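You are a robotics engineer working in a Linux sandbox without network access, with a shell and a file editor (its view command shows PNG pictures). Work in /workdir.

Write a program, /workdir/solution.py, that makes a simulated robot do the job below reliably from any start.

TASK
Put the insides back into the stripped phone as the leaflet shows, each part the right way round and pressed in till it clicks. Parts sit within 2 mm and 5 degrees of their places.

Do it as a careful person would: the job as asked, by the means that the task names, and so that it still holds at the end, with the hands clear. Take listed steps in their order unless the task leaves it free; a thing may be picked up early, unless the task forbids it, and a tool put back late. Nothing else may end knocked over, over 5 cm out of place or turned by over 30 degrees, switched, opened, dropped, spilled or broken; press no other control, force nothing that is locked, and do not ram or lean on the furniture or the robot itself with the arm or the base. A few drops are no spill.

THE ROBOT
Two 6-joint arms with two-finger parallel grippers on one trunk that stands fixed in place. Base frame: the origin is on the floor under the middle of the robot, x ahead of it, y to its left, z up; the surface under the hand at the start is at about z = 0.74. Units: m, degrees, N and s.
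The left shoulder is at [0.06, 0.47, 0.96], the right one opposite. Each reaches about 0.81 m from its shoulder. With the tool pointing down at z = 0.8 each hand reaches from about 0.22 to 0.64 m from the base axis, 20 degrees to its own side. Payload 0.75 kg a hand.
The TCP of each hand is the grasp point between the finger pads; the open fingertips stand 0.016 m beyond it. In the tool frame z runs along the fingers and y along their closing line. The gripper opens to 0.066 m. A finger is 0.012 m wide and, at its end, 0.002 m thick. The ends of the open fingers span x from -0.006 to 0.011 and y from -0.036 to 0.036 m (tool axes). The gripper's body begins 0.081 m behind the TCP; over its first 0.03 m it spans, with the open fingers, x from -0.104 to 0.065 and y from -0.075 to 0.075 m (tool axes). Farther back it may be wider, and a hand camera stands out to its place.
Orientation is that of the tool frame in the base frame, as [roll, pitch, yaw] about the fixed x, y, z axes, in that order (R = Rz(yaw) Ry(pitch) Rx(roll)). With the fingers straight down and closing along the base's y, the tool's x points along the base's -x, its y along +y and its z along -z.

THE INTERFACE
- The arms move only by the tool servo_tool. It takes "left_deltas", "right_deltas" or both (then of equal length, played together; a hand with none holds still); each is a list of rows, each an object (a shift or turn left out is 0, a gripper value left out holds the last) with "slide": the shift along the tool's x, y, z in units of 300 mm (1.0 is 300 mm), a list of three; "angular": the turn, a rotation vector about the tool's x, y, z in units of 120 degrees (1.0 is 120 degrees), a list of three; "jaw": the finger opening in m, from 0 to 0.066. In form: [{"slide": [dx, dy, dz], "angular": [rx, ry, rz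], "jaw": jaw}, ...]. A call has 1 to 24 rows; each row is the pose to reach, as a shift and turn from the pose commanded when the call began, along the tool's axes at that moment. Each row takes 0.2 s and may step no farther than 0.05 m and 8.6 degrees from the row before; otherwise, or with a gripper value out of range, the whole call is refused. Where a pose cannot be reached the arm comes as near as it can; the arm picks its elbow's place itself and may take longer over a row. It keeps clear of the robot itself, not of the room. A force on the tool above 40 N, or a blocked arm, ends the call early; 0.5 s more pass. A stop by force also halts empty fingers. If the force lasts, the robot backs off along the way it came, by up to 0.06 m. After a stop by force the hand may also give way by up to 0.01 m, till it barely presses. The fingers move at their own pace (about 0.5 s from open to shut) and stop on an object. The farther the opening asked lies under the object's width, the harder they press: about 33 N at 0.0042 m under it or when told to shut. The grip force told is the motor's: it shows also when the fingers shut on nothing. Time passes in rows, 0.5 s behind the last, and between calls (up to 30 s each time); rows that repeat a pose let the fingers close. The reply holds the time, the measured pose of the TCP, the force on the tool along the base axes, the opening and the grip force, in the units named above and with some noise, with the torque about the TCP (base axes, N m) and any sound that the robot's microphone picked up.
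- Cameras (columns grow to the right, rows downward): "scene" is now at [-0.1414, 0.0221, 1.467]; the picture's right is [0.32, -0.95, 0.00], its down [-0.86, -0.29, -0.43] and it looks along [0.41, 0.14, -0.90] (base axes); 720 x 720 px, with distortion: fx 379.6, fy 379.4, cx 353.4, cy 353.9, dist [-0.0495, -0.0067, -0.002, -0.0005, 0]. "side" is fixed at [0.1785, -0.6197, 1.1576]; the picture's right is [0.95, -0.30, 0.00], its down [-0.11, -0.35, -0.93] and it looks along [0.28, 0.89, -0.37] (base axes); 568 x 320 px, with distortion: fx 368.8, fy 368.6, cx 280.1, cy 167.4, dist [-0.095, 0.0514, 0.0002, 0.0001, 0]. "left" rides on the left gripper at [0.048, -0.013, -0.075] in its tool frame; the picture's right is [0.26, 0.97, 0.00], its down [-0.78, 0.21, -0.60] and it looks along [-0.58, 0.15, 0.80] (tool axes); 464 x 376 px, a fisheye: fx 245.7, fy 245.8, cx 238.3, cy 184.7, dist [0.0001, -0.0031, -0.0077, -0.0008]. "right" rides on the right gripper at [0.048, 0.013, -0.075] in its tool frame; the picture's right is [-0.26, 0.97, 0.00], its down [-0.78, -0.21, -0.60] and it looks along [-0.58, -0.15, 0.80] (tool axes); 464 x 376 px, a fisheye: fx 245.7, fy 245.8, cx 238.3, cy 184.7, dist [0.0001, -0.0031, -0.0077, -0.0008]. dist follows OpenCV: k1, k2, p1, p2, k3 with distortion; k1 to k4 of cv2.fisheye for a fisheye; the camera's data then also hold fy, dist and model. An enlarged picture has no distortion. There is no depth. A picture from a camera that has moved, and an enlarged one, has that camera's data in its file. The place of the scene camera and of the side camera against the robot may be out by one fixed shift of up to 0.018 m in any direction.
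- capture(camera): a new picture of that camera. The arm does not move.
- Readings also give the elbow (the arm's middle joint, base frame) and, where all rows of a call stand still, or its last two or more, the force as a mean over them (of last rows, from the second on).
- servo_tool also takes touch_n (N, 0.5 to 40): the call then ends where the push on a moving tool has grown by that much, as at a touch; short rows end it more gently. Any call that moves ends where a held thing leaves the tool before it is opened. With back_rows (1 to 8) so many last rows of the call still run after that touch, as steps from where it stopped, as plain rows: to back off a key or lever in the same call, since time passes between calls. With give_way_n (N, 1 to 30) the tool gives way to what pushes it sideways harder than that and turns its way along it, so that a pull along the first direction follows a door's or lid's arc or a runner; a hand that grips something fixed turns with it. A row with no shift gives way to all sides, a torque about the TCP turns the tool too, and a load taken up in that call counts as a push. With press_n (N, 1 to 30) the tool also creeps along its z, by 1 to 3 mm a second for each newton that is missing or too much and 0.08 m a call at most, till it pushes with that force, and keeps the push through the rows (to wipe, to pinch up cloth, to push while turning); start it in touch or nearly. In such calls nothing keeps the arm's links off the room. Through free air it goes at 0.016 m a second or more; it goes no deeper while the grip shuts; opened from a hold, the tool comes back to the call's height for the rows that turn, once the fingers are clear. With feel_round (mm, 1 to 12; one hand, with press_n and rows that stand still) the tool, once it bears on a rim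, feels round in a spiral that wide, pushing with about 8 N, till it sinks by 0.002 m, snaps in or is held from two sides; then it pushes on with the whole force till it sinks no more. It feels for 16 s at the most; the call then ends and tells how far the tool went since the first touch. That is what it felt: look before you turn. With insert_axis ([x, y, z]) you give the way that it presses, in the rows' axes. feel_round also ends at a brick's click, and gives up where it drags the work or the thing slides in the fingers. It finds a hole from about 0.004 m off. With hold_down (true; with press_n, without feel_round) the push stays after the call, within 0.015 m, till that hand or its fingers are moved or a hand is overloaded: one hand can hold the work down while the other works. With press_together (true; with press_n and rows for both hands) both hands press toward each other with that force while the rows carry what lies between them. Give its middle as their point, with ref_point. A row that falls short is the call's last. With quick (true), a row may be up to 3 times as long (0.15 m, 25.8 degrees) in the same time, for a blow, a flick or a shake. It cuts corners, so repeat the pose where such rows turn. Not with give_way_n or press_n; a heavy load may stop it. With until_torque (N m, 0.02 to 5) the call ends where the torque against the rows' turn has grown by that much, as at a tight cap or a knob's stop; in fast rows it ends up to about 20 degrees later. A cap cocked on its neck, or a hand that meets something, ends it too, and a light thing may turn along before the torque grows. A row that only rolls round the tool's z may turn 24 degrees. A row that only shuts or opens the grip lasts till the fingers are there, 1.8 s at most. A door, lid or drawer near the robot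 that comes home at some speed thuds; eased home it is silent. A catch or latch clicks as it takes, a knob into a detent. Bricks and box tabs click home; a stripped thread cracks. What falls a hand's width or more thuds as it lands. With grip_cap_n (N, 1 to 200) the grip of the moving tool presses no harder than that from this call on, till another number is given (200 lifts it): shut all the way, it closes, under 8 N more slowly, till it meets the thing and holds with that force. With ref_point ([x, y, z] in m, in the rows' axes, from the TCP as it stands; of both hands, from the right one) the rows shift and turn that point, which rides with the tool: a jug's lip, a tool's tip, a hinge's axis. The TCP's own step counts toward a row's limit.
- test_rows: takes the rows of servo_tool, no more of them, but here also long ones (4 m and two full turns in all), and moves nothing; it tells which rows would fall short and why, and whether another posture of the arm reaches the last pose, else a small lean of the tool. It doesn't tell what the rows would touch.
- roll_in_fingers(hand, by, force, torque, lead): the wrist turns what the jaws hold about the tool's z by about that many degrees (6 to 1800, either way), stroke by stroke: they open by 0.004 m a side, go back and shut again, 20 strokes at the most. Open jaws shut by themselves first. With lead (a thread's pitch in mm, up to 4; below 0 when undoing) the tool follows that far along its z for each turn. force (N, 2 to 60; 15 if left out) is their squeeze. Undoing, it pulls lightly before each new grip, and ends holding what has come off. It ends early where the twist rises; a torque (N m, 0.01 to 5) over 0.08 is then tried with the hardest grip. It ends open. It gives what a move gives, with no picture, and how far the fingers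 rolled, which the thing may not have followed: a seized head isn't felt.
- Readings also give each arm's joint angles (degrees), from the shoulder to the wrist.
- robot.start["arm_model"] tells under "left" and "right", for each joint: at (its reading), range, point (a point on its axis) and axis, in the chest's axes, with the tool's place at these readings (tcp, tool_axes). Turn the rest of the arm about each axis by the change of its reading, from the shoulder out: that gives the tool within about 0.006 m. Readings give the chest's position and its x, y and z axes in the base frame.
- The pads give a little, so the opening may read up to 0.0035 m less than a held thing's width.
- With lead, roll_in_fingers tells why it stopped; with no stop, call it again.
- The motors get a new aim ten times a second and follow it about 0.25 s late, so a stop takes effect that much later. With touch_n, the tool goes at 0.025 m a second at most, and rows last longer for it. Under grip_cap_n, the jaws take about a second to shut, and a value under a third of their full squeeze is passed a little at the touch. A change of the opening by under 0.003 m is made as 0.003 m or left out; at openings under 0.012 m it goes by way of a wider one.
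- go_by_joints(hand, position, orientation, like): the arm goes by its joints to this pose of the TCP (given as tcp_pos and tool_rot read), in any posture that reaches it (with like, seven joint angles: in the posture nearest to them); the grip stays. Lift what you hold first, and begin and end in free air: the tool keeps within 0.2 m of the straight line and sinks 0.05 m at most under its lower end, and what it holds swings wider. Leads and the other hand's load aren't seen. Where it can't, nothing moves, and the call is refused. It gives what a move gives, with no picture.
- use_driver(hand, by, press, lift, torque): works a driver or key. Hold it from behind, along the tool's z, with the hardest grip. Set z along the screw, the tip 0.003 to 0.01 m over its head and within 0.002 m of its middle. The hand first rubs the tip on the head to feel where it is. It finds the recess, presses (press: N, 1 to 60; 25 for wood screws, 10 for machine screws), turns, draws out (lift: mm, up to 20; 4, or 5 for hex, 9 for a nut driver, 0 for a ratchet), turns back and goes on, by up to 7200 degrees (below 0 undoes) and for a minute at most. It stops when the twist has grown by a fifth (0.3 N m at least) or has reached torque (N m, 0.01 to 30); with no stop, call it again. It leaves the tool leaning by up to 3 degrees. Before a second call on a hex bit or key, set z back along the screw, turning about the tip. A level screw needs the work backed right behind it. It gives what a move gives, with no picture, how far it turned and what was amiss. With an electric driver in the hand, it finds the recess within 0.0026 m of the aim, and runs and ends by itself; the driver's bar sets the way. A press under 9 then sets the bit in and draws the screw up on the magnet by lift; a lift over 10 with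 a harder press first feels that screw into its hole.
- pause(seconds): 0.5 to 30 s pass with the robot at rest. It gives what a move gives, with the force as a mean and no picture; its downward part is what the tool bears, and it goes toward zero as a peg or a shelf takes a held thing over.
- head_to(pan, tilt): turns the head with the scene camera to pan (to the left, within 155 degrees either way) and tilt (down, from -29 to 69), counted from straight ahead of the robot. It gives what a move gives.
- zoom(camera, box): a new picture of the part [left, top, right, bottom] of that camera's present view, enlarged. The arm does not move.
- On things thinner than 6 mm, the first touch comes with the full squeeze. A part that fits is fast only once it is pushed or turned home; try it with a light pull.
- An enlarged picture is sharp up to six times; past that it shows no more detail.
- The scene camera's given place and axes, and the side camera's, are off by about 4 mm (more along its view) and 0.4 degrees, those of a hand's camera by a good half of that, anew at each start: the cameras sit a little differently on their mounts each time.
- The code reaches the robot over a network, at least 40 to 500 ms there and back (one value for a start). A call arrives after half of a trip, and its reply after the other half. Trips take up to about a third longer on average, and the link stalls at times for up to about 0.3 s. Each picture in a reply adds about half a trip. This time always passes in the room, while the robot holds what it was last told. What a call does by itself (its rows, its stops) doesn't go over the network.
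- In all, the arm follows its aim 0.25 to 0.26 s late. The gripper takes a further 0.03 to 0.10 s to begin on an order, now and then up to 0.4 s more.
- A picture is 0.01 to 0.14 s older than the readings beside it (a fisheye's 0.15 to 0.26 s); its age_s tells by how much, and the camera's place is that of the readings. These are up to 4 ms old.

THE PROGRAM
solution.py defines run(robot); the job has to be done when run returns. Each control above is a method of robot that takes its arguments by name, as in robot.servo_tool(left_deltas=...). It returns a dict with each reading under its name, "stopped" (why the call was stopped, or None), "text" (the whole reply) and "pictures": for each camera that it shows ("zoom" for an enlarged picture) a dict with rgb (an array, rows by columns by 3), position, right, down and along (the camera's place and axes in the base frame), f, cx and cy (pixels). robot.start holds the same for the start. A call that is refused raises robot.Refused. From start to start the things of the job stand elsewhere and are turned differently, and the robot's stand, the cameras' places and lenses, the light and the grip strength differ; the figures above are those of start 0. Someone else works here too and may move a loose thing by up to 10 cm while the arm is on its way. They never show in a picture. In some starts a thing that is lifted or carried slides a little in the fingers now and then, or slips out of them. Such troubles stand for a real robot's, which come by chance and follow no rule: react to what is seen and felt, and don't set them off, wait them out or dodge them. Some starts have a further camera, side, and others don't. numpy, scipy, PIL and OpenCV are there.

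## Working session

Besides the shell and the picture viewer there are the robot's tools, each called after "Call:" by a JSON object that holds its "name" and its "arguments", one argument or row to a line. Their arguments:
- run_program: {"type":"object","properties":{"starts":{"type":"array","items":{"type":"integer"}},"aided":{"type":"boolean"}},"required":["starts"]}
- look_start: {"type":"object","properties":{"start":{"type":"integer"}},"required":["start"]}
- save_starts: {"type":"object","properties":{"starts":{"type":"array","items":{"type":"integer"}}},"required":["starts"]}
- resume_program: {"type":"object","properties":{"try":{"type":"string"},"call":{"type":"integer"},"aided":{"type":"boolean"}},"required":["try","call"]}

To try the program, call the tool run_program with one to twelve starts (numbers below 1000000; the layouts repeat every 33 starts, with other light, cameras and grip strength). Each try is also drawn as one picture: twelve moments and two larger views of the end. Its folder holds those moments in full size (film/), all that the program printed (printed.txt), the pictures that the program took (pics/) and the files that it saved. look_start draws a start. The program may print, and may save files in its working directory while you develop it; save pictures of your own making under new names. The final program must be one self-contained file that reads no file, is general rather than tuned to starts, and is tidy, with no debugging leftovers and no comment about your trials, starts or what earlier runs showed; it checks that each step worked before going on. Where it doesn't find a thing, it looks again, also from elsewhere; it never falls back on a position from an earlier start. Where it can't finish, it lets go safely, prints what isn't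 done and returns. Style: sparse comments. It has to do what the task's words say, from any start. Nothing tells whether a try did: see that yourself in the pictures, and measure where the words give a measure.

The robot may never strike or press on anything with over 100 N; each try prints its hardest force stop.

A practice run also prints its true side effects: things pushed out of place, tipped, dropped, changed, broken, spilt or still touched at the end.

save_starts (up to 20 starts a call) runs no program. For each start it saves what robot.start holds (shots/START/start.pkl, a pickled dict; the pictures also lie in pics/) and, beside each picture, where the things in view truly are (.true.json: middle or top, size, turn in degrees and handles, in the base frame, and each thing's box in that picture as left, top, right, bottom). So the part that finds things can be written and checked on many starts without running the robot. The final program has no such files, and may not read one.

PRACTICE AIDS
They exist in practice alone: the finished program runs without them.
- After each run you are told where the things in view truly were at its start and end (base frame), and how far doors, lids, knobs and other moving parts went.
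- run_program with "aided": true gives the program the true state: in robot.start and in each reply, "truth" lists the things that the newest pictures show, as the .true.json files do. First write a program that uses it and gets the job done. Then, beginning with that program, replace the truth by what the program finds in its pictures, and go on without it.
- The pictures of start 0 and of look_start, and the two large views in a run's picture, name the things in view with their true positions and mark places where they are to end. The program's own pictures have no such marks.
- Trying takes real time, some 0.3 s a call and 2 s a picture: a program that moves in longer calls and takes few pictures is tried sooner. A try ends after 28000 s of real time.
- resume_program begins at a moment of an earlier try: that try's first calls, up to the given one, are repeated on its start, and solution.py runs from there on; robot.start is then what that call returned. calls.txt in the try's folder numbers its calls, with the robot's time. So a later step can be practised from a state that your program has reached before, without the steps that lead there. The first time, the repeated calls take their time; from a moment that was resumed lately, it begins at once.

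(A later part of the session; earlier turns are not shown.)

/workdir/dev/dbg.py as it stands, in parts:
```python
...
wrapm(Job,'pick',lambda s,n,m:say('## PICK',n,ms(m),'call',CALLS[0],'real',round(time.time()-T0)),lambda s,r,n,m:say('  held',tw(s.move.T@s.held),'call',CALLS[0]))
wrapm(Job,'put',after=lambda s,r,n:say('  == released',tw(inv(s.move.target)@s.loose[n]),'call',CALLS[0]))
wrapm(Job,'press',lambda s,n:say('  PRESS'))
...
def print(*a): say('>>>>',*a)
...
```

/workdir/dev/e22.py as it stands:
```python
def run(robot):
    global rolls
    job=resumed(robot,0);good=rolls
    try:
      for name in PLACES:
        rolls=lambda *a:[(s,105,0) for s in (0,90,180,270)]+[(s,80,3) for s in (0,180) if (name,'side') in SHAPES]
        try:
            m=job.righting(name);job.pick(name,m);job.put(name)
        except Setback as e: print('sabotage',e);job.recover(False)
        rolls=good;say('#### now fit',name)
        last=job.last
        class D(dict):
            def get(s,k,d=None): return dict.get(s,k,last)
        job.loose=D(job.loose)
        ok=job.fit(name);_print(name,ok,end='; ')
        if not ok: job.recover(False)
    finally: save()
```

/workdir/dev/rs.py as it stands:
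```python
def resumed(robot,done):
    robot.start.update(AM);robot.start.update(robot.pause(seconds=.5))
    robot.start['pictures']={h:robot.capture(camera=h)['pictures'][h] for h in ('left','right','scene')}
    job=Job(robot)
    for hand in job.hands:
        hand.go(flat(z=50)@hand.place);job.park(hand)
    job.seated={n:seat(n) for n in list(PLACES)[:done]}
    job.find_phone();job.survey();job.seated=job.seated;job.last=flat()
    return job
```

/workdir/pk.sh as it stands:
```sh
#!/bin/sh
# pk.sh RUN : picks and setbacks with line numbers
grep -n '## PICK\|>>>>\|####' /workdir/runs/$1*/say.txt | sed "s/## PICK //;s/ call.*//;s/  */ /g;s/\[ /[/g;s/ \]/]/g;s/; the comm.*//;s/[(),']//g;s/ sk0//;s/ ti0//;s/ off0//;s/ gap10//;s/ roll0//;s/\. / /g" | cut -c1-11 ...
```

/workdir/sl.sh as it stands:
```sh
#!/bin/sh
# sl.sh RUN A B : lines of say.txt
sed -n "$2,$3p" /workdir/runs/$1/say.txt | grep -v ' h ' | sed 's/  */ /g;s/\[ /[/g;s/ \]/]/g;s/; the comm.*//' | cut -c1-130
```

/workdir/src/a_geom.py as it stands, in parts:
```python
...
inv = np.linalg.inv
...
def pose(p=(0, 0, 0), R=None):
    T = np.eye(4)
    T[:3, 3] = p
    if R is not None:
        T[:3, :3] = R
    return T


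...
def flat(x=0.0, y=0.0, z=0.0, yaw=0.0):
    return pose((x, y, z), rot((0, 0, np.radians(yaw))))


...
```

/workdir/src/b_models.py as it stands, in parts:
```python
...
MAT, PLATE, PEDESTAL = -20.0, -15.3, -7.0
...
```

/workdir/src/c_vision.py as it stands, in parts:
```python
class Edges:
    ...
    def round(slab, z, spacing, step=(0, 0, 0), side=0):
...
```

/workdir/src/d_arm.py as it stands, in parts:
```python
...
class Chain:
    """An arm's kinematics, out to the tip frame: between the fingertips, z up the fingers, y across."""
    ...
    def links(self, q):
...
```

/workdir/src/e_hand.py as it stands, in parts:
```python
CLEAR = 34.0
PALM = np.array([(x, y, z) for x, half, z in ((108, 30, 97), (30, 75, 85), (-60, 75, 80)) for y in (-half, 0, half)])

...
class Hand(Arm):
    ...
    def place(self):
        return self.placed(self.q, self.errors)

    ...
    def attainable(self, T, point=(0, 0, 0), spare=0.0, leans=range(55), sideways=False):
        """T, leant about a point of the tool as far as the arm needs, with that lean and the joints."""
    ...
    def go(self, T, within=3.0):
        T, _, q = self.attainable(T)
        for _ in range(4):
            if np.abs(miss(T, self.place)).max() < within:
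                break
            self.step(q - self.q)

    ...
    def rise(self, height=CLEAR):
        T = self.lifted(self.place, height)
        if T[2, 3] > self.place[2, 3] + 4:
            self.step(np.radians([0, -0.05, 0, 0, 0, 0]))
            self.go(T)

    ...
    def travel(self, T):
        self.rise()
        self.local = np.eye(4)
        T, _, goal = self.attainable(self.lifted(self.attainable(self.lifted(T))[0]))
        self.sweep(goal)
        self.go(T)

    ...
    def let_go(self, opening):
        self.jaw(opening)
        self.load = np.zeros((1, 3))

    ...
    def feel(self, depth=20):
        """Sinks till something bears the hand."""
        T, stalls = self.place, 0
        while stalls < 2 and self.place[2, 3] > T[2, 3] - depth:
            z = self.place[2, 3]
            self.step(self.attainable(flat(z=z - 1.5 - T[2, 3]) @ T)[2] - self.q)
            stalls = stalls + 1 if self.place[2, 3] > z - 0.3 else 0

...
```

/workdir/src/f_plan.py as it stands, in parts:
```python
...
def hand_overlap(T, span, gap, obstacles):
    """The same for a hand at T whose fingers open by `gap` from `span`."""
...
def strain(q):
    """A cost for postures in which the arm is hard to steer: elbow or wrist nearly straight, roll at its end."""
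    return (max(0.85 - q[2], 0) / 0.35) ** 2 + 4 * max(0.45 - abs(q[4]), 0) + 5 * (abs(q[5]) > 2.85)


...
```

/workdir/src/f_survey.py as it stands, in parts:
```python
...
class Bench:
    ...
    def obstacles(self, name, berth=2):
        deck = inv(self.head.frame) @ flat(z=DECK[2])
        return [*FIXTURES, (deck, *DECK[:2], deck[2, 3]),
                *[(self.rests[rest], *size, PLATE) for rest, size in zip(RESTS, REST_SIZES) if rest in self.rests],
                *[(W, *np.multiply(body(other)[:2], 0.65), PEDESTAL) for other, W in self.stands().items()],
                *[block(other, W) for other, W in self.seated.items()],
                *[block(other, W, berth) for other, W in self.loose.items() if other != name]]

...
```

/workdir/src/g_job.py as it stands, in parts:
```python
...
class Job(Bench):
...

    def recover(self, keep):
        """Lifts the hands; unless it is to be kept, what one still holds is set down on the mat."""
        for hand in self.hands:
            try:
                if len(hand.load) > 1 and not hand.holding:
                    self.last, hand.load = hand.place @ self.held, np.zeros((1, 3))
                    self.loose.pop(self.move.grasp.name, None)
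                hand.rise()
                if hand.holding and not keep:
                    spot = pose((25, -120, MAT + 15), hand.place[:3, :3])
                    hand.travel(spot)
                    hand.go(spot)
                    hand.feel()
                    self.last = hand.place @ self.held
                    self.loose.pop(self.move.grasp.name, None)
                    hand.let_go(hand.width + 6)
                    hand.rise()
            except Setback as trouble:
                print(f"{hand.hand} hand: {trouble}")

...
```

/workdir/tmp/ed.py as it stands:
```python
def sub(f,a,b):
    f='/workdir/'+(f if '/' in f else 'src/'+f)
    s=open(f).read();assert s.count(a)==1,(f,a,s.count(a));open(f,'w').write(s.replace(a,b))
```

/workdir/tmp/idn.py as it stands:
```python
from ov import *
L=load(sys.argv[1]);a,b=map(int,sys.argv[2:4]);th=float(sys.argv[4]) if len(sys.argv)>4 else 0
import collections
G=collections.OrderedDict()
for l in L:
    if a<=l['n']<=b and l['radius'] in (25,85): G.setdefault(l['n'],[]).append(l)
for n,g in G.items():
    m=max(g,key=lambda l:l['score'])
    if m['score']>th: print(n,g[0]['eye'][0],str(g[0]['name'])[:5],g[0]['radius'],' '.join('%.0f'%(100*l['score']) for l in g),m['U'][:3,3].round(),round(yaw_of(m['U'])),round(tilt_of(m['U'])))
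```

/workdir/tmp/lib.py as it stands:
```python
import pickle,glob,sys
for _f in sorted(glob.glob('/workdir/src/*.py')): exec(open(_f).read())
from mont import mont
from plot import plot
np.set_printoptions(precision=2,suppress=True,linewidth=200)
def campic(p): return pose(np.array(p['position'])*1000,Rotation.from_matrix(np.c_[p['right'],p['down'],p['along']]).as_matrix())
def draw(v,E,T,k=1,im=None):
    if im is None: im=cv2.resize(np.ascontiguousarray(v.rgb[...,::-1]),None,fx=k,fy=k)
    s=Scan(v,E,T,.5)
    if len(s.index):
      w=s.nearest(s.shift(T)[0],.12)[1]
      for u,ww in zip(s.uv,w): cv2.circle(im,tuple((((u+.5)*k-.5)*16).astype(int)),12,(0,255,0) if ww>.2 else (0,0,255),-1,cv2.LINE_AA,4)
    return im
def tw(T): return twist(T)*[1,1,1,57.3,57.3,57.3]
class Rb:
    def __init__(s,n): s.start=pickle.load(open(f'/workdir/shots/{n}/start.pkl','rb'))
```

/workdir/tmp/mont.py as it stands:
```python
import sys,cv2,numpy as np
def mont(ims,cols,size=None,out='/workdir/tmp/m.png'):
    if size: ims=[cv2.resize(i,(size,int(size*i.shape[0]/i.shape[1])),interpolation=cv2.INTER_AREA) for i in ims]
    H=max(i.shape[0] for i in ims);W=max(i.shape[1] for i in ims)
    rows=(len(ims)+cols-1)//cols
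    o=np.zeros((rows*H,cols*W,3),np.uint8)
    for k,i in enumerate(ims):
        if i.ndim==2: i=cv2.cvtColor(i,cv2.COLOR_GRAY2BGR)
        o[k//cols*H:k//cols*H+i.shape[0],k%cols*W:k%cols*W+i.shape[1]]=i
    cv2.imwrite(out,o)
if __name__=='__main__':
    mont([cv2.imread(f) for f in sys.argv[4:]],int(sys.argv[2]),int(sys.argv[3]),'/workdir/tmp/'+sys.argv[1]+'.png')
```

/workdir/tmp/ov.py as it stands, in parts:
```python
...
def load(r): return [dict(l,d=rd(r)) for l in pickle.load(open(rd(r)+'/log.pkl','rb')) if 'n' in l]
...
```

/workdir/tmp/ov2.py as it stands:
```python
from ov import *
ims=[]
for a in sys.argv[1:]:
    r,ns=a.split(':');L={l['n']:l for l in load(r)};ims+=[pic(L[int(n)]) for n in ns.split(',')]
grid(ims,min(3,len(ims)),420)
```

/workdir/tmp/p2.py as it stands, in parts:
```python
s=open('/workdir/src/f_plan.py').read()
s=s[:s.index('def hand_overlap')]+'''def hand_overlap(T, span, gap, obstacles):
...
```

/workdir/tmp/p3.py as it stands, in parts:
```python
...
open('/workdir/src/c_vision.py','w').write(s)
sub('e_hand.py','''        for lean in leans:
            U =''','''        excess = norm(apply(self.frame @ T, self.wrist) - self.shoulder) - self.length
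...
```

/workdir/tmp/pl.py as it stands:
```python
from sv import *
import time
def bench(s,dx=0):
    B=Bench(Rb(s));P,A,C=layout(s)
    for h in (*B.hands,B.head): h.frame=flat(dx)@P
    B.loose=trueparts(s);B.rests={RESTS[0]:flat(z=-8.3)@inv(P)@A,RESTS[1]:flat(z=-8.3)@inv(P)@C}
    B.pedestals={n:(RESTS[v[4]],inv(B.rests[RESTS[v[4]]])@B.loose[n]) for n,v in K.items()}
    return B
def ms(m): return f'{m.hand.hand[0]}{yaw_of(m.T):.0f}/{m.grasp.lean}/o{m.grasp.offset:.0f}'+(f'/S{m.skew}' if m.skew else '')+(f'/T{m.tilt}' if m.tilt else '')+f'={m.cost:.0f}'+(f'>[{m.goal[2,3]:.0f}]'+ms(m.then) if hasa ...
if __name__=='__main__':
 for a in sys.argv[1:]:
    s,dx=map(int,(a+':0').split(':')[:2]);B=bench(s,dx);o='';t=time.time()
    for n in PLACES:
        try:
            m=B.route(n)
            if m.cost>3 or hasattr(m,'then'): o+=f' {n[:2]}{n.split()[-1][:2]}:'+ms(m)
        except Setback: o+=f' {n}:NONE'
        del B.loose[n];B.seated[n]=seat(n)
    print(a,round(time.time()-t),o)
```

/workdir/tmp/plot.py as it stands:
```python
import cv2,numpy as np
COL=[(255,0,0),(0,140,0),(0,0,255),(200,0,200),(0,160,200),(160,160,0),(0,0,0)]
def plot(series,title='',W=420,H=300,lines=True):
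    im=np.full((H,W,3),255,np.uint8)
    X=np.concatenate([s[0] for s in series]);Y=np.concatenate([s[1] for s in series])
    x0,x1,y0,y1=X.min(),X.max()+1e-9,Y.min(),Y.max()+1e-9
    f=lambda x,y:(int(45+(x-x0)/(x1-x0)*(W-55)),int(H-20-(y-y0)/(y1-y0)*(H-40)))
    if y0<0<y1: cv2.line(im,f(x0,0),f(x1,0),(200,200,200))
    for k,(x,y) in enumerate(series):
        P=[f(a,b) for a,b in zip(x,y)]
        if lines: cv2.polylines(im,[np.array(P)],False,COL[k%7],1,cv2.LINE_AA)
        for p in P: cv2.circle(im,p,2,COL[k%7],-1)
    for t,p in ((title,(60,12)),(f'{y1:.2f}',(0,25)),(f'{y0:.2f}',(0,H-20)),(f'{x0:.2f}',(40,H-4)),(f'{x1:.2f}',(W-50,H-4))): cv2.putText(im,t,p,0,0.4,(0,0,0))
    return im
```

```bash
cd /workdir; sed -i 's/| cut -c1-110/| awk -F: '"'"'{k=$0;sub(\/^[0-9]*:\/,"",k); if(!(k~\/>>>>\/ \&\& s[k]++>1))print}'"'"' | cut -c1-110 | head -${2:-60}/' pk.sh; cd tmp; cat > t2.py <<'E'
from lib import *
C=pickle.load(open(glob.glob(f'../runs/{sys.argv[1]}*/cmd.pkl')[0],'rb'))
st=pickle.load(open('../shots/0/start.pkl','rb'))
ch={h:Chain(st['arm_model'][h],pose(1000*np.array(st['chest position']),np.transpose(st['chest axes']))) for h in ('left','right')}
seen=set();n=0
for i,c in enumerate(C):
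    if len(c)==8:
        k=(c[0],tuple(c[1].round(2)))
        if k in seen and n>1: continue
        n=n+1 if k in seen else 1;seen.add(k)
        A=ch[c[0]].links(c[1]);B=ch[c[0]].links(c[3])
        print(i,c[0],np.degrees(c[1]).round(),A[0][:3,3].round(),'wr',A[2][4].round(),'->',np.degrees(c[3]).round(),B[0][:3,3].round(),B[2][4].round())
E
python3 t2.py 059 | sed 's/  */ /g;s/\. / /g' | head -12
```

```text
44 left [ 79 35 111 -80 69 143.] [328 110 836.] wr [132 87 923.] -> [ 80 42 109 -83 69 149.] [329 104 799.] [131 85 883.]
46 left [ 81 35 111 -79 70 143.] [319 109 835.] wr [124 86 922.] -> [ 81 47 107 -82 69 153.] [319 104 767.] [122 83 852.]
48 left [ 80 35 111 -80 70 144.] [328 110 836.] wr [130 88 921.] -> [ 79 42 109 -83 69 149.] [331 106 799.] [133 85 883.]
50 left [ 79 35 111 -81 69 144.] [328 110 835.] wr [132 89 920.] -> [ 80 42 109 -83 69 149.] [329 105 798.] [131 85 881.]
52 left [ 79 35 111 -81 69 143.] [328 110 836.] wr [131 88 920.] -> [ 79 42 109 -83 69 149.] [331 105 800.] [133 85 883.]
54 left [ 81 35 111 -80 70 144.] [320 108 837.] wr [123 88 921.] -> [ 81 47 107 -83 69 153.] [320 103 767.] [122 84 850.]
56 left [ 79 35 111 -81 69 143.] [328 110 836.] wr [131 89 922.] -> [ 79 42 109 -83 69 149.] [331 106 798.] [133 86 881.]
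58 left [ 81 35 111 -79 70 143.] [320 109 835.] wr [123 87 922.] -> [ 81 47 107 -83 69 153.] [320 103 767.] [122 84 851.]
60 left [ 80 35 111 -81 69 144.] [328 110 836.] wr [130 89 920.] -> [ 79 42 109 -83 69 149.] [331 105 800.] [133 85 883.]
62 left [ 81 35 111 -80 70 144.] [320 109 836.] wr [122 88 920.] -> [ 81 47 107 -84 69 153.] [320 103 767.] [121 84 849.]
64 left [ 79 35 111 -81 69 144.] [328 111 835.] wr [131 89 921.] -> [ 80 42 109 -83 69 149.] [329 104 798.] [131 85 881.]
66 left [ 81 35 111 -80 70 143.] [320 109 835.] wr [123 87 921.] -> [ 81 47 107 -83 69 153.] [320 103 767.] [122 83 851.]
```

View /workdir/runs/059_start78/film.png

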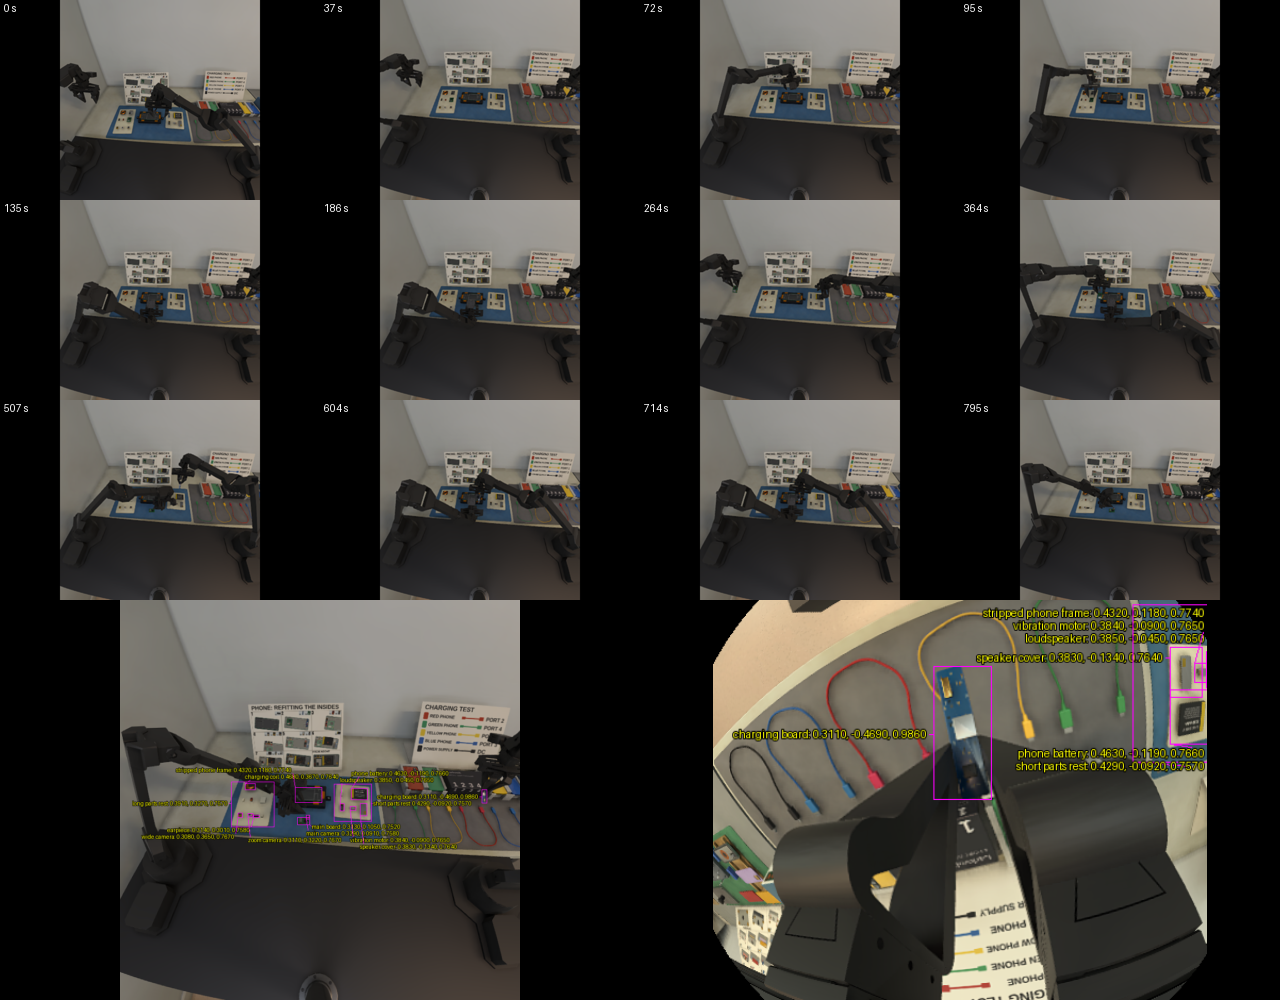

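```bash
cd /workdir/tmp && python3 - <<'E'
from ed import sub
sub('e_hand.py','PALM = np.array([(x, y, z) for x, half, z in ((108, 30, 97), (30, 75, 85), (-60, 75, 80)) for y in (-half, 0, half)])',
'''PALM = np.array([(x, y, z) for x, half, z in ((108, 30, 97), (30, 75, 85), (-60, 75, 80), (-60, 45, 115), (-60, 45, 150),
                                              (-55, 45, 220), (55, 45, 220)) for y in (-half, 0, half)])''')
sub('g_job.py','''                    spot = pose((25, -120, MAT + 15), hand.place[:3, :3])
                    hand.travel(spot)
                    hand.go(spot)
                    hand.feel()
                    self.last = hand.place @ self.held
                    self.loose.pop(self.move.grasp.name, None)
                    hand.let_go(hand.width + 6)
                    hand.rise()
''','''                    self.set_down(hand)
''')
sub('g_job.py','''    def recover(self, keep):''','''    def set_down(self, hand):
        options = []
        for yaw in range(0, 360, 30):
            with suppress(Setback):
                T, lean, q = hand.attainable(flat(25, -120, MAT + 10, yaw) @ inv(self.held), self.held[:3, 3], 10)
                options.append((lean + 5 * strain(q) + max(hand_overlap(T, 0, 0, self.obstacles(None)), -8), T))
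        T = min(options, key=lambda option: option[0], default=(0, hand.place))[1]
        hand.travel(T)
        hand.go(T)
        hand.feel()
        self.last = hand.place @ self.held
        self.loose.pop(self.move.grasp.name, None)
        hand.let_go(hand.width + 6)
        hand.rise()

    def recover(self, keep):''')
sub('g_job.py','self.obstacles(None)','self.obstacles(self.move.grasp.name)')
sub('dev/dbg.py','@s.loose[n]),','@s.last),')
E
python3 pl.py 12 4 22; cd ..; ./mk.sh dev/dbg.py dev/am.py dev/rs.py dev/e22.py
```

```text
12 45  chbo:r-90/30/o0=2>[-18]l-90/20/o0=2 vimo:r-90/15/o3=0>[-18]l-90/20/o0=1 baba:r0/20/o0=1>[-18]l180/10/o0=0 spco:r-0/10/o0=0>[-6]l180/30/o6=2
4 1 
22 1 
```

Call:
{"name": "resume_program", "arguments": {
  "try": "052_start78",
  "call": 1
}}

```text
start 78: the program crashed; ended at 5707 s after 3701 calls; force stops 0; side effects: ph shield on the floor; picture: runs/060_start78/film.png
truly, at the start (base frame, m): main board middle [0.394, 0.291, 0.765], turned -85.0 degrees; charging board middle [0.466, -0.045, 0.765], turned -92.0 degrees; earpiece middle [0.387, 0.376, 0.766], turned -85.0 degrees; front camera middle [0.39, 0.341, 0.766], turned -85.0 degrees; main camera middle [0.315, 0.275, 0.767], turned -85.0 degrees; wide camera middle [0.308, 0.365, 0.767], turned -85.0 degrees; zoom camera middle [0.312, 0.32, 0.767], turned 5.0 degrees; loudspeaker middle [0.385, -0.045, 0.765], turned -92.0 degrees; vibration motor middle [0.384, -0.09, 0.765], turned -2.0 degrees; phone battery middle [0.463, -0.119, 0.766], turned -92.0 degrees; board shield middle [0.474, 0.297, 0.764], turned -85.0 degrees; speaker cover middle [0.383, -0.134, 0.764], turned -92.0 degrees; charging coil middle [0.468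, 0.367, 0.764], turned -85.0 degrees; stripped phone frame middle [0.432, 0.118, 0.774], turned -88.0 degrees; short parts rest middle [0.429, -0.092, 0.757], turned -92.0 degrees; long parts rest middle [0.391, 0.327, 0.757], turned -85.0 degrees
truly, at the end (base frame, m): main board middle [0.42, 0.164, 0.775], turned -88.0 degrees; charging board middle [0.433, 0.052, 0.775], turned -88.0 degrees; earpiece middle [0.43, 0.187, 0.776], turned -89.0 degrees; front camera middle [0.407, 0.187, 0.776], turned -88.0 degrees; main camera middle [0.454, 0.184, 0.777], turned -88.0 degrees; wide camera middle [0.454, 0.168, 0.777], turned -88.0 degrees; zoom camera middle [0.455, 0.154, 0.777], turned -89.0 degrees; loudspeaker middle [0.417, 0.065, 0.775], turned -88.0 degrees; vibration motor middle [0.451, 0.066, 0.775], turned -88.0 degrees; phone battery middle [0.431, 0.109, 0.776], turned -89.0 degrees; board shield middle [0.131, 0.079, 0.009], turned 101.0 degrees; speaker cover middle [0.433, 0.059, 0.778], turned -89.0 degrees; charging coil middle [0.431, 0.109, 0.779], turned -88.0 degrees; stripped phone frame middle [0.431, 0.119, 0.774], turned -88.0 degrees; long parts rest middle [0.391, 0.327, 0.757], turned -85.0 degrees; yellow lead middle [0.318, -0.46, 0.753]
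  return _methods._mean(a, axis=axis, dtype=dtype,
  ret = ret.dtype.type(ret / rcount)
Traceback (most recent call last):
  File "solution.py", line 1565, in run
    ok=job.fit(name);_print(name,ok,end='; ')
  File "solution.py", line 1436, in fit
    searches += 1 if self.search(name) else 4
                     ~~~~~~~~~~~^^^^^^
  File "solution.py", line 1283, in search
    fit = self.identify(hand, name, spot, radius)
  File "solution.py", line 1250, in identify
    fit = sight(hand, PARTS[key], flat(*spot), radius, [view], self.others(), turn=180, slack=(10, 10), count=6,
  File "solution.py", line 1496, in sight
    fit=_sight(eye,model,W,radius,views,others,**o);U,s=fit.pose,fit.score;back=inv(eye.camera);n=NAMES.get(id(model),'?')
  File "solution.py", line 916, in sight
    fit = model.find(views, back @ W, radius, others=[(other, back @ T) for other, T in others], **options)
  File "solution.py", line 418, in find
    found = candidates(views[0], self.visible(T, others), T, radius, turn, cell, scales, count)
  File "solution.py", line 331, in candidates
    size = int(1.25 * norm(edges.point[:, :2], axis=1).max() / cell) + 4
                      ~~~~~~~~~~~~~~~~~~~~~~~~~~~~~~~~~~~~^^
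ValueError: zero-size array to reduction operation maximum which has no identity
```

```bash
cd /workdir; ./pk.sh 060 90
```

```text
34:main board l yaw270 lean40 off17 h-0.9 cost3.3 to [50 -150 5.] roll105
43:>>>> sabotage it has to be taken another way
44:#### now fit main board
45:main board l yaw90 lean10 h-0.4 cost0.0 to [-45 -10 6.]
74:charging board r yaw270 lean40 off10 h-1.0 cost2.8 to [25 -105 8.] roll105
87:#### now fit charging board
156:charging board back r yaw90 lean35 off10 h0.1 G cost3.4 to [0 -150 8.] roll105
199:charging board l yaw0 lean0 h-0.5 cost0.1 to [67 0 6.]
206:>>>> charging board: it has to be taken another way
207:charging board l yaw0 lean5 h0.3 G cost3.1 to [67 0 6.]
255:front camera l yaw0 lean30 h1.2 cost1.5 to [0 -150 -14.] roll80
264:#### now fit front camera
300:front camera side l yaw0 lean35 h5.9 G cost2.0 to [25 -105 -17.] roll70
338:front camera l yaw90 lean15 off2 h7.1 gap2 G cost52.6 to [-68 -22 6.]
357:>>>> front camera: the fingers arent round it
358:front camera l yaw0 lean10 h1.0 cost0.0 to [-68 -22 6.]
385:earpiece l yaw0 lean40 h1.6 cost3.2 to [25 -105 -14.] roll80
394:#### now fit earpiece
427:earpiece side r yaw0 lean15 h6.3 cost3.1 to [0 -150 -16.] roll70
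463:earpiece l yaw90 lean10 h3.7 G cost22.9 to [-68 1 6.]
493:main camera l yaw0 lean40 off2 h2.6 cost3.0 to [25 -105 -11.] roll80
502:#### now fit main camera
534:main camera side l yaw0 lean35 h1.7 cost2.0 to [25 -105 -16.] roll70
567:main camera l yaw0 lean10 h2.7 cost0.0 to [-65 24 6.]
593:wide camera l yaw0 lean45 h0.3 cost3.4 to [25 -105 -12.] roll80
602:#### now fit wide camera
632:wide camera side l yaw0 lean35 h2.0 cost2.0 to [25 -105 -16.] roll70
663:wide camera l yaw0 lean10 h3.5 G cost0.8 to [-49 24 6.]
688:zoom camera l yaw0 lean40 h1.4 cost3.3 to [25 -105 -13.] roll80
697:#### now fit zoom camera
725:zoom camera side l yaw0 lean35 h2.0 cost3.0 to [25 -105 -16.] roll70
754:zoom camera l yaw0 lean10 h2.7 cost0.0 to [-34 24 6.]
781:vibration motor r yaw270 lean45 off6 h0.2 cost4.1 to [0 -150 -6.] roll105
790:#### now fit vibration motor
811:vibration motor back l yaw180 lean30 h0.3 G cost1.2 to [0 -150 -12.] roll82
816:>>>> vibration motor: it isnt where it was
841:vibration motor back r yaw180 lean15 h7.2 gap2 G cost59.8 to [25 -105 -18.]
849:>>>> vibration motor: the fingers arent round it
850:vibration motor back r yaw180 lean30 h0.8 cost2.9 to [25 -105 -12.] roll82
859:>>>> vibration motor: it found no way there; nothing moved
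879:>>>> vibration motor: no hand can carry it
898:vibration motor r yaw90 lean20 sk13 off6 h9.3 gap2 G cost97.1 to [80 -100 -18.]
911:vibration motor l yaw270 lean10 h0.8 cost0.0 to [53 19 6.]
919:>>>> vibration motor: stopped left hand: the held thing left the tool
938:vibration motor l yaw0 lean0 h0.8 cost0.5 to [53 19 6.]
965:loudspeaker r yaw270 lean40 off11 h0.3 cost2.9 to [0 -150 -1.] roll105
974:#### now fit loudspeaker
993:loudspeaker back r yaw270 lean40 off11 h0.3 G cost3.8 to [0 -150 -1.] roll105
1019:loudspeaker l yaw90 lean10 h1.0 cost0.0 to [53 -15 6.]
1043:battery r yaw0 lean35 off13 h0.3 gap8 cost2.9 to [25 -105 15.] roll105
1052:#### now fit battery
1068:battery back r yaw180 lean35 off13 h0.3 gap8 G cost3.0 to [25 -105 15.] roll105
1077:>>>> battery: stopped right hand: the held thing left the tool
1093:battery back r yaw0 lean35 off13 h0.3 gap8 G cost3.1 to [25 -105 15.] roll105
1117:battery l yaw0 lean10 h0.3 gap8 cost0.2 to [10 0 6.]
1147:charging coil l yaw180 lean45 off8 h-2.3 cost4.1 to [50 -150 4.] roll105
1156:#### now fit charging coil
1170:charging coil back r yaw180 lean35 off17 h0.1 G cost6.4 to [0 -150 4.] roll105
1192:charging coil l yaw0 lean10 h0.1 G cost4.4 to [10 0 10.]
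1201:charging coil l yaw270 lean5 h0.1 G cost4.3 to [10 0 10.]
1203:>>>> charging coil: stopped left hand: the held thing left the tool
1216:charging coil l yaw0 lean10 h0.1 G cost4.4 to [10 0 10.]
1249:speaker cover r yaw90 lean30 off22 h-2.0 cost2.4 to [25 -105 9.] roll105
1258:#### now fit speaker cover
1270:speaker cover back r yaw90 lean30 off22 h0.1 G cost5.1 to [0 -150 9.] roll105
1290:speaker cover l yaw90 lean5 h0.1 G cost3.9 to [60 0 10.]
1318:board shield l yaw270 lean40 off8 h-2.2 cost7.8 to [0 -150 3.] roll105
1327:#### now fit board shield
1337:board shield back r yaw270 lean35 off16 h0.1 G cost5.7 to [0 -150 3.] roll105
1347:>>>> board shield: stopped right hand: the held thing left the tool
1372:>>>> board shield: no hand can carry it
```

```bash
cd /workdir; (cd tmp; python3 t2.py 060 | sed 's/  */ /g;s/\. / /g' | head -2); ./sl.sh 060_start78 88 155 | grep -v 'phone\|short\|long' | cut -c1-62 | paste - - | head -24;  ./sl.sh 060_start78 806 816;  ./sl.sh 060_start78 1366 1372
```

```text
1373 right [ 56 11 88 10 25 -30.] [ 375 27 1072.] wr [ 289 -128 1196.] -> [ 55 28 121 79 -11 -101.] [ 360 -117 760.] [ 261 -185 939.]
1486 left [56 53 62 5 75 10.] [331 39 756.] wr [370 18 967.] -> [56 46 59 5 81 10.] [335 32 834.] [ 367 18 1047.]
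 v59 l chargi r35 s0.20 [28.38 -5.88 -16.98 -15.11 1.13 91.34]	 v59 l ch-bac r35 s0.41 [22.48 0.74 -6.32 -9.75 3.69 -91.84]
 v59 l ch-sid r35 s0.68 [23.7 2.78 -15.3 -1.12 -0.15 -90.22]	 v61 l chargi r25 s0.25 [7.64 4.17 -14.83 0.77 0.64 -89.88]
 v61 l ch-bac r25 s0.43 [2.12 5.2 -11.95 0.97 -4.71 90.75]	 v61 l ch-sid r25 s0.41 [-0.47 19.06 12.74 -7.15 2.19 90.6]
 v63 l chargi r25 s0.23 [12.33 12.18 -1.27 -14.08 3.25 179.03]	 v63 l ch-bac r25 s0.18 [15.2 8.72 -11.32 7.08 1.89 179.57]
 v63 l ch-sid r25 s0.59 [-1.43 18.21 5.84 9.73 6.9 -178.11]	 v65 r chargi r25 s0.14 [-14.5 -13.66 -14.32 -14.2 0.12 176.14
 v65 r ch-bac r25 s0.08 [-13.67 -2.36 -15.68 -1.31 -7.43 -3.45	 v65 r ch-sid r25 s0.78 [-15.13 0.41 -45.93 -8.08 -0.55 176.57
 v67 l chargi r25 s0.12 [-9.56 10.24 -9.09 19.12 0.44 -175.88]	 v67 l ch-bac r25 s0.05 [-9.37 15.03 -11.38 2.07 -8.8 3.52]
 v67 l ch-sid r25 s0.63 [24.55 -29.72 -9.93 65.05 6.37 167.15]	 v69 r chargi r25 s0.17 [-1.25 -1.15 -30.05 -18.66 -9.12 176.0
 v69 r ch-bac r25 s0.07 [-5.88 -16.13 -14.81 -10.68 8.02 175.2	 v69 r ch-sid r25 s0.47 [18.87 -13.08 15.38 -6.28 -3.17 -4.72]
 v71 l chargi r25 s0.12 [26.04 4.74 -10.58 34.79 3.01 -172.94]	 v71 l ch-bac r25 s0.05 [26.43 4.8 -12.26 21.17 4.22 -174.56]
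 v71 l ch-sid r25 s0.42 [18.82 9.68 -16.51 6.58 3.42 -175.77]	 v73 l chargi r25 s0.12 [28.22 -6.77 -12.98 31.9 7.2 -172.8]
 v73 l ch-bac r25 s0.05 [27.85 -6.77 -13.08 4.11 -12.52 4.41]	 v73 l ch-sid r25 s0.44 [23.93 -8.94 -31.04 -17.22 -8.73 -177.
 v75 l chargi r25 s0.02 [-16.27 -19.78 -2.58 1.1 1.36 89.92]	 v75 l ch-bac r25 s0.01 [-17.34 -8.96 -0.68 0.31 -1.08 -78.2]
 v75 l ch-sid r25 s0.08 [-14.91 20.57 -11.08 -0.62 0.02 -179.7	 v77 l chargi r85 s0.24 [49.09 44.5 -4.75 -1.36 4.68 -90.05]
 v77 l ch-bac r85 s0.65 [46.07 44.45 -5.04 -3.28 3.66 -89.96]	 v77 l ch-sid r85 s0.88 [73.61 -99.9 -30.06 7.84 6.23 36.42]
 v372 l phone r7 s0.80 [0.24 -0.35 0.29 0.12 0.03 0.17]
 v373 l vibrat r35 s0.32 [18.65 -5.85 -20.76 -4.05 -22.33 -89.52]
 v373 l vi-bac r35 s0.79 [15.06 -1.29 -10.94 1.46 0.27 -91.76]
 v373 l vi-sid r35 s0.61 [15.16 -6.51 -20.5 -1.95 0.69 88.5]
## PICK ('vibration motor', 'back') l yaw180 lean30 sk0 ti0 off0 h0.3 gap10 G cost1.2 to [0. -150. -12.] roll82 call 0 real 2534
 v374 l phone r7 s0.40 [0.52 -0.41 0.21 -0.14 0.07 0.23]
 v375 l short r15 s0.25 [-0.26 -0.8 0.05 -0. 0. 0.2]
 v376 l vi-bac r12 s0.01 [3.83 2.36 -4.9 -0. -0. -5.5]
 v377 l vi-bac r6 s0.01 [0.07 -0.28 1.03 0.58 -0.16 0.18]
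>>>> vibration motor: it isn't where it was
 v651 l bo-bac r25 s0.39 [-11.49 -0.91 -14.01 5.34 -5.92 -90.]
 v652 l phone r7 s0.81 [-0.45 -0.1 0.15 0.24 -0.11 0.02]
 v653 l board r25 s0.30 [-9.75 16.84 35.62 -1.8 11.57 88.02]
 v653 l bo-bac r25 s0.32 [5.95 -0.34 0.38 0.04 -1.42 90.57]
 v654 l phone r7 s0.79 [0.18 -0.51 -0.03 0.41 0.23 0.12]
 v655 l board r25 s0.61 [28.5 -5.51 -11.57 -3.14 -0.3 -90.56]
>>>> board shield: no hand can carry it
```

```bash
cd /workdir; ./sl.sh 060_start78 836 859 | cut -c1-90; cd tmp; python3 ov2.py 060_start78:373,374,376,655; python3 - <<'E'
from lib import *
C=pickle.load(open('../runs/060_start78/cmd.pkl','rb'))
st=pickle.load(open('../shots/0/start.pkl','rb'))
ch={h:Chain(st['arm_model'][h],pose(1000*np.array(st['chest position']),np.transpose(st['chest axes']))) for h in ('left','right')}
for c in C[1366:1375]: print(c[0][0],np.degrees(c[3]).round().astype(int),ch[c[0]].links(c[3])[0][:3,3].round().astype(int),np.degrees(c[-1]).round().astype(int))
E
```

```text
 v382 l vi-sid r35 s0.12 [-13.09 -39.08 -9.35 -3.6 2.41 90.77]
 v383 r phone r9 s0.74 [-1.44 0.03 -0.99 0.01 -0.15 -0.23]
 v384 r vibrat r25 s0.33 [3.33 7.72 -15.31 4.07 -17.12 90.75]
 v384 r vi-bac r25 s0.81 [3.38 7.8 -15.63 16.95 4.02 -88.02]
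 v384 r vi-sid r25 s0.50 [2.45 1.13 -21.24 1.06 -0.31 -87.86]
## PICK ('vibration motor', 'back') r yaw180 lean15 sk0 ti0 off0 h7.2 gap2 G cost59.8 to [
 v385 r short r15 s0.88 [0.35 -0.99 -0.46 -0.16 -0.18 0.1]
 v386 r vi-bac r12 s0.73 [-0.12 -1.01 -0.91 -0.06 0.19 -0.25]
 v387 r vi-bac r4 s0.57 [0.61 0.15 6.93 -0.01 0.09 -1.67]
 v388 r vi-bac r2 s0.63 [-0.03 -0.04 0. -0.01 0.11 0.02]
 feel [99.74 -184.72 -17.6]
 v389 r vi-bac r2 s0.47 [0.32 0.34 0. -0.03 0.11 -0.37]
 v390 r vi-bac r6 s0.62 [0.63 -0.09 0.53 -8.91 -13.46 3.07]
>>>> vibration motor: the fingers aren't round it
## PICK ('vibration motor', 'back') r yaw180 lean30 sk0 ti0 off0 h0.8 gap10 cost2.9 to [25
 v391 r short r15 s0.40 [-2.79 -4.4 -0.66 0. -0.17 5.02]
 v392 r phone r8 s0.36 [0.2 -1.67 6.12 -1.27 -1.13 0.24]
 v393 r vi-bac r12 s0.87 [-0.42 -0.25 -0.88 -0.01 0. -0.3]
 v394 r vi-bac r4 s0.83 [0.18 0.02 -0.39 -0.02 0. -0.06]
 v395 r vi-bac r2 s0.84 [-0.04 -0.03 -0.01 -0.07 0.02 -0.]
 v396 r vi-bac r2 s0.84 [-0.11 0. -0.01 -0.07 0.02 0.01]
 grip 23.0 14.5
 held [-1. -0.25 -0.24 0.56 -0.32 0.77] call 0
>>>> vibration motor: it found no way there; nothing moved
r [  56   46   87   92   26 -120] [330  92 785] [  56   49   87   92   27 -120]
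r [  56   48   86   92   27 -120] [329  92 772] [  56   49   87   93   26 -121]
r [  56   50   87   98   27 -127] [326  88 752] [  56   50   87   98   27 -127]
r [  56   46   87   93   26 -121] [331  94 787] [  56   49   87   92   27 -120]
r [  56   48   86   92   27 -120] [328  92 772] [  56   49   87   92   27 -120]
r [  56   47   87   92   27 -120] [328  91 773] [  56   49   87   92   27 -120]
r [ 56   9  87  11  25 -30] [ 372   25 1104] [ 56  11  88  10  25 -30]
r [  55   28  121   79  -11 -101] [ 360 -117  760] [0 0 0 0 0 0]
r [ 56  21  88  35  26 -57] [355  57 975] [ 56  22  88  34  26 -56]
```

View /workdir/tmp/m.png

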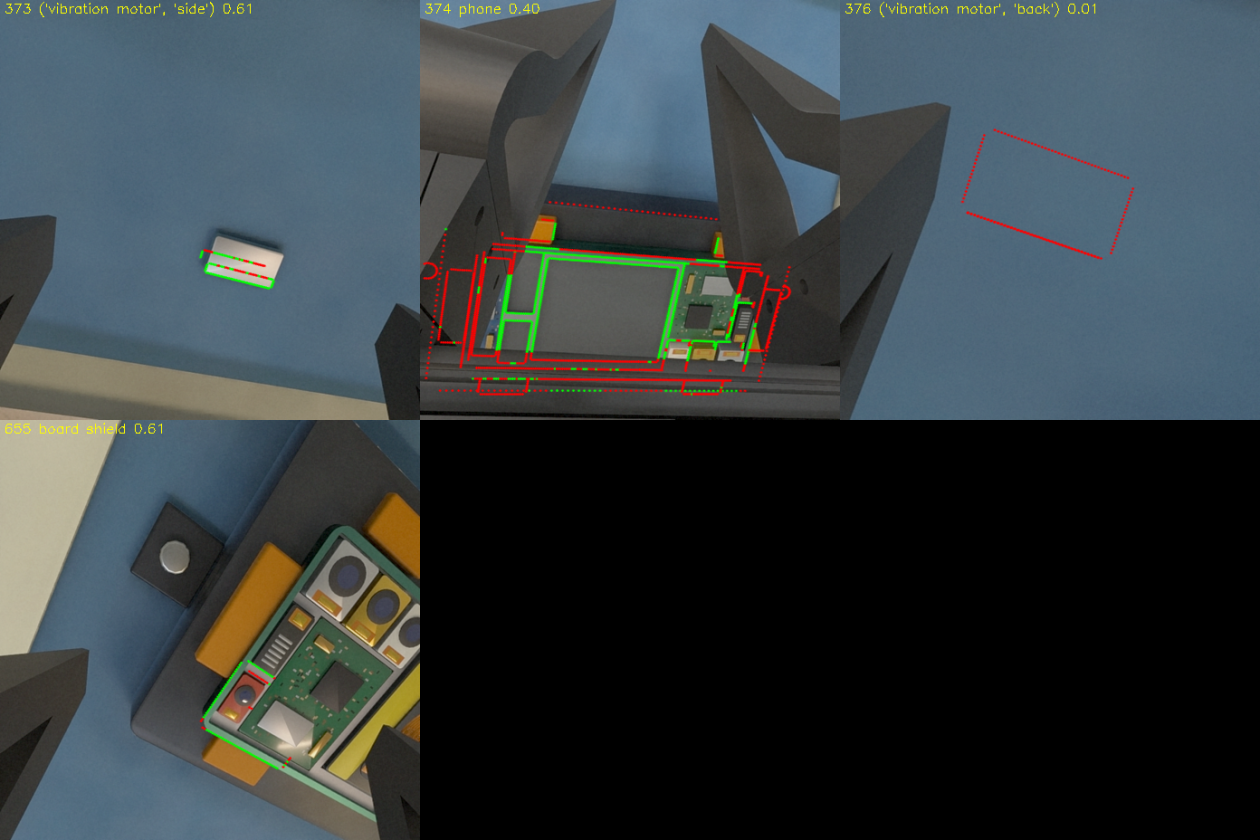

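```bash
cd /workdir/tmp; python3 - <<'E'
from lib import *
a=[];b=[]
for d in glob.glob('../runs/052*')+glob.glob('../runs/060*'):
  for h,q,aim0,aim,w,sag,band,extra,*q1 in pickle.load(open(d+'/cmd.pkl','rb')):
    if w.any() and not w[1::2].any():
        way=np.sign(w);plain=q+w-sag+way*(band+np.maximum(extra*way,0));a.append(np.degrees(np.abs(aim-plain))[1::2])
    if w.any() and not w.all(): b.append(np.degrees(np.abs(w).max()))
print(len(a),np.percentile(a,[50,90,99,99.9,100],axis=0));print(len(b),np.percentile(b,[50,90,99,99.9,100]))
E
```

```text
4690 [[ 0.23  0.04  0.1 ]
 [ 0.56  0.14  0.28]
 [ 0.91  0.79  0.87]
 [ 2.51  4.18  4.93]
 [38.98 81.57 90.38]]
6007 [ 0.27  1.59  3.09  7.25 10.65]
```

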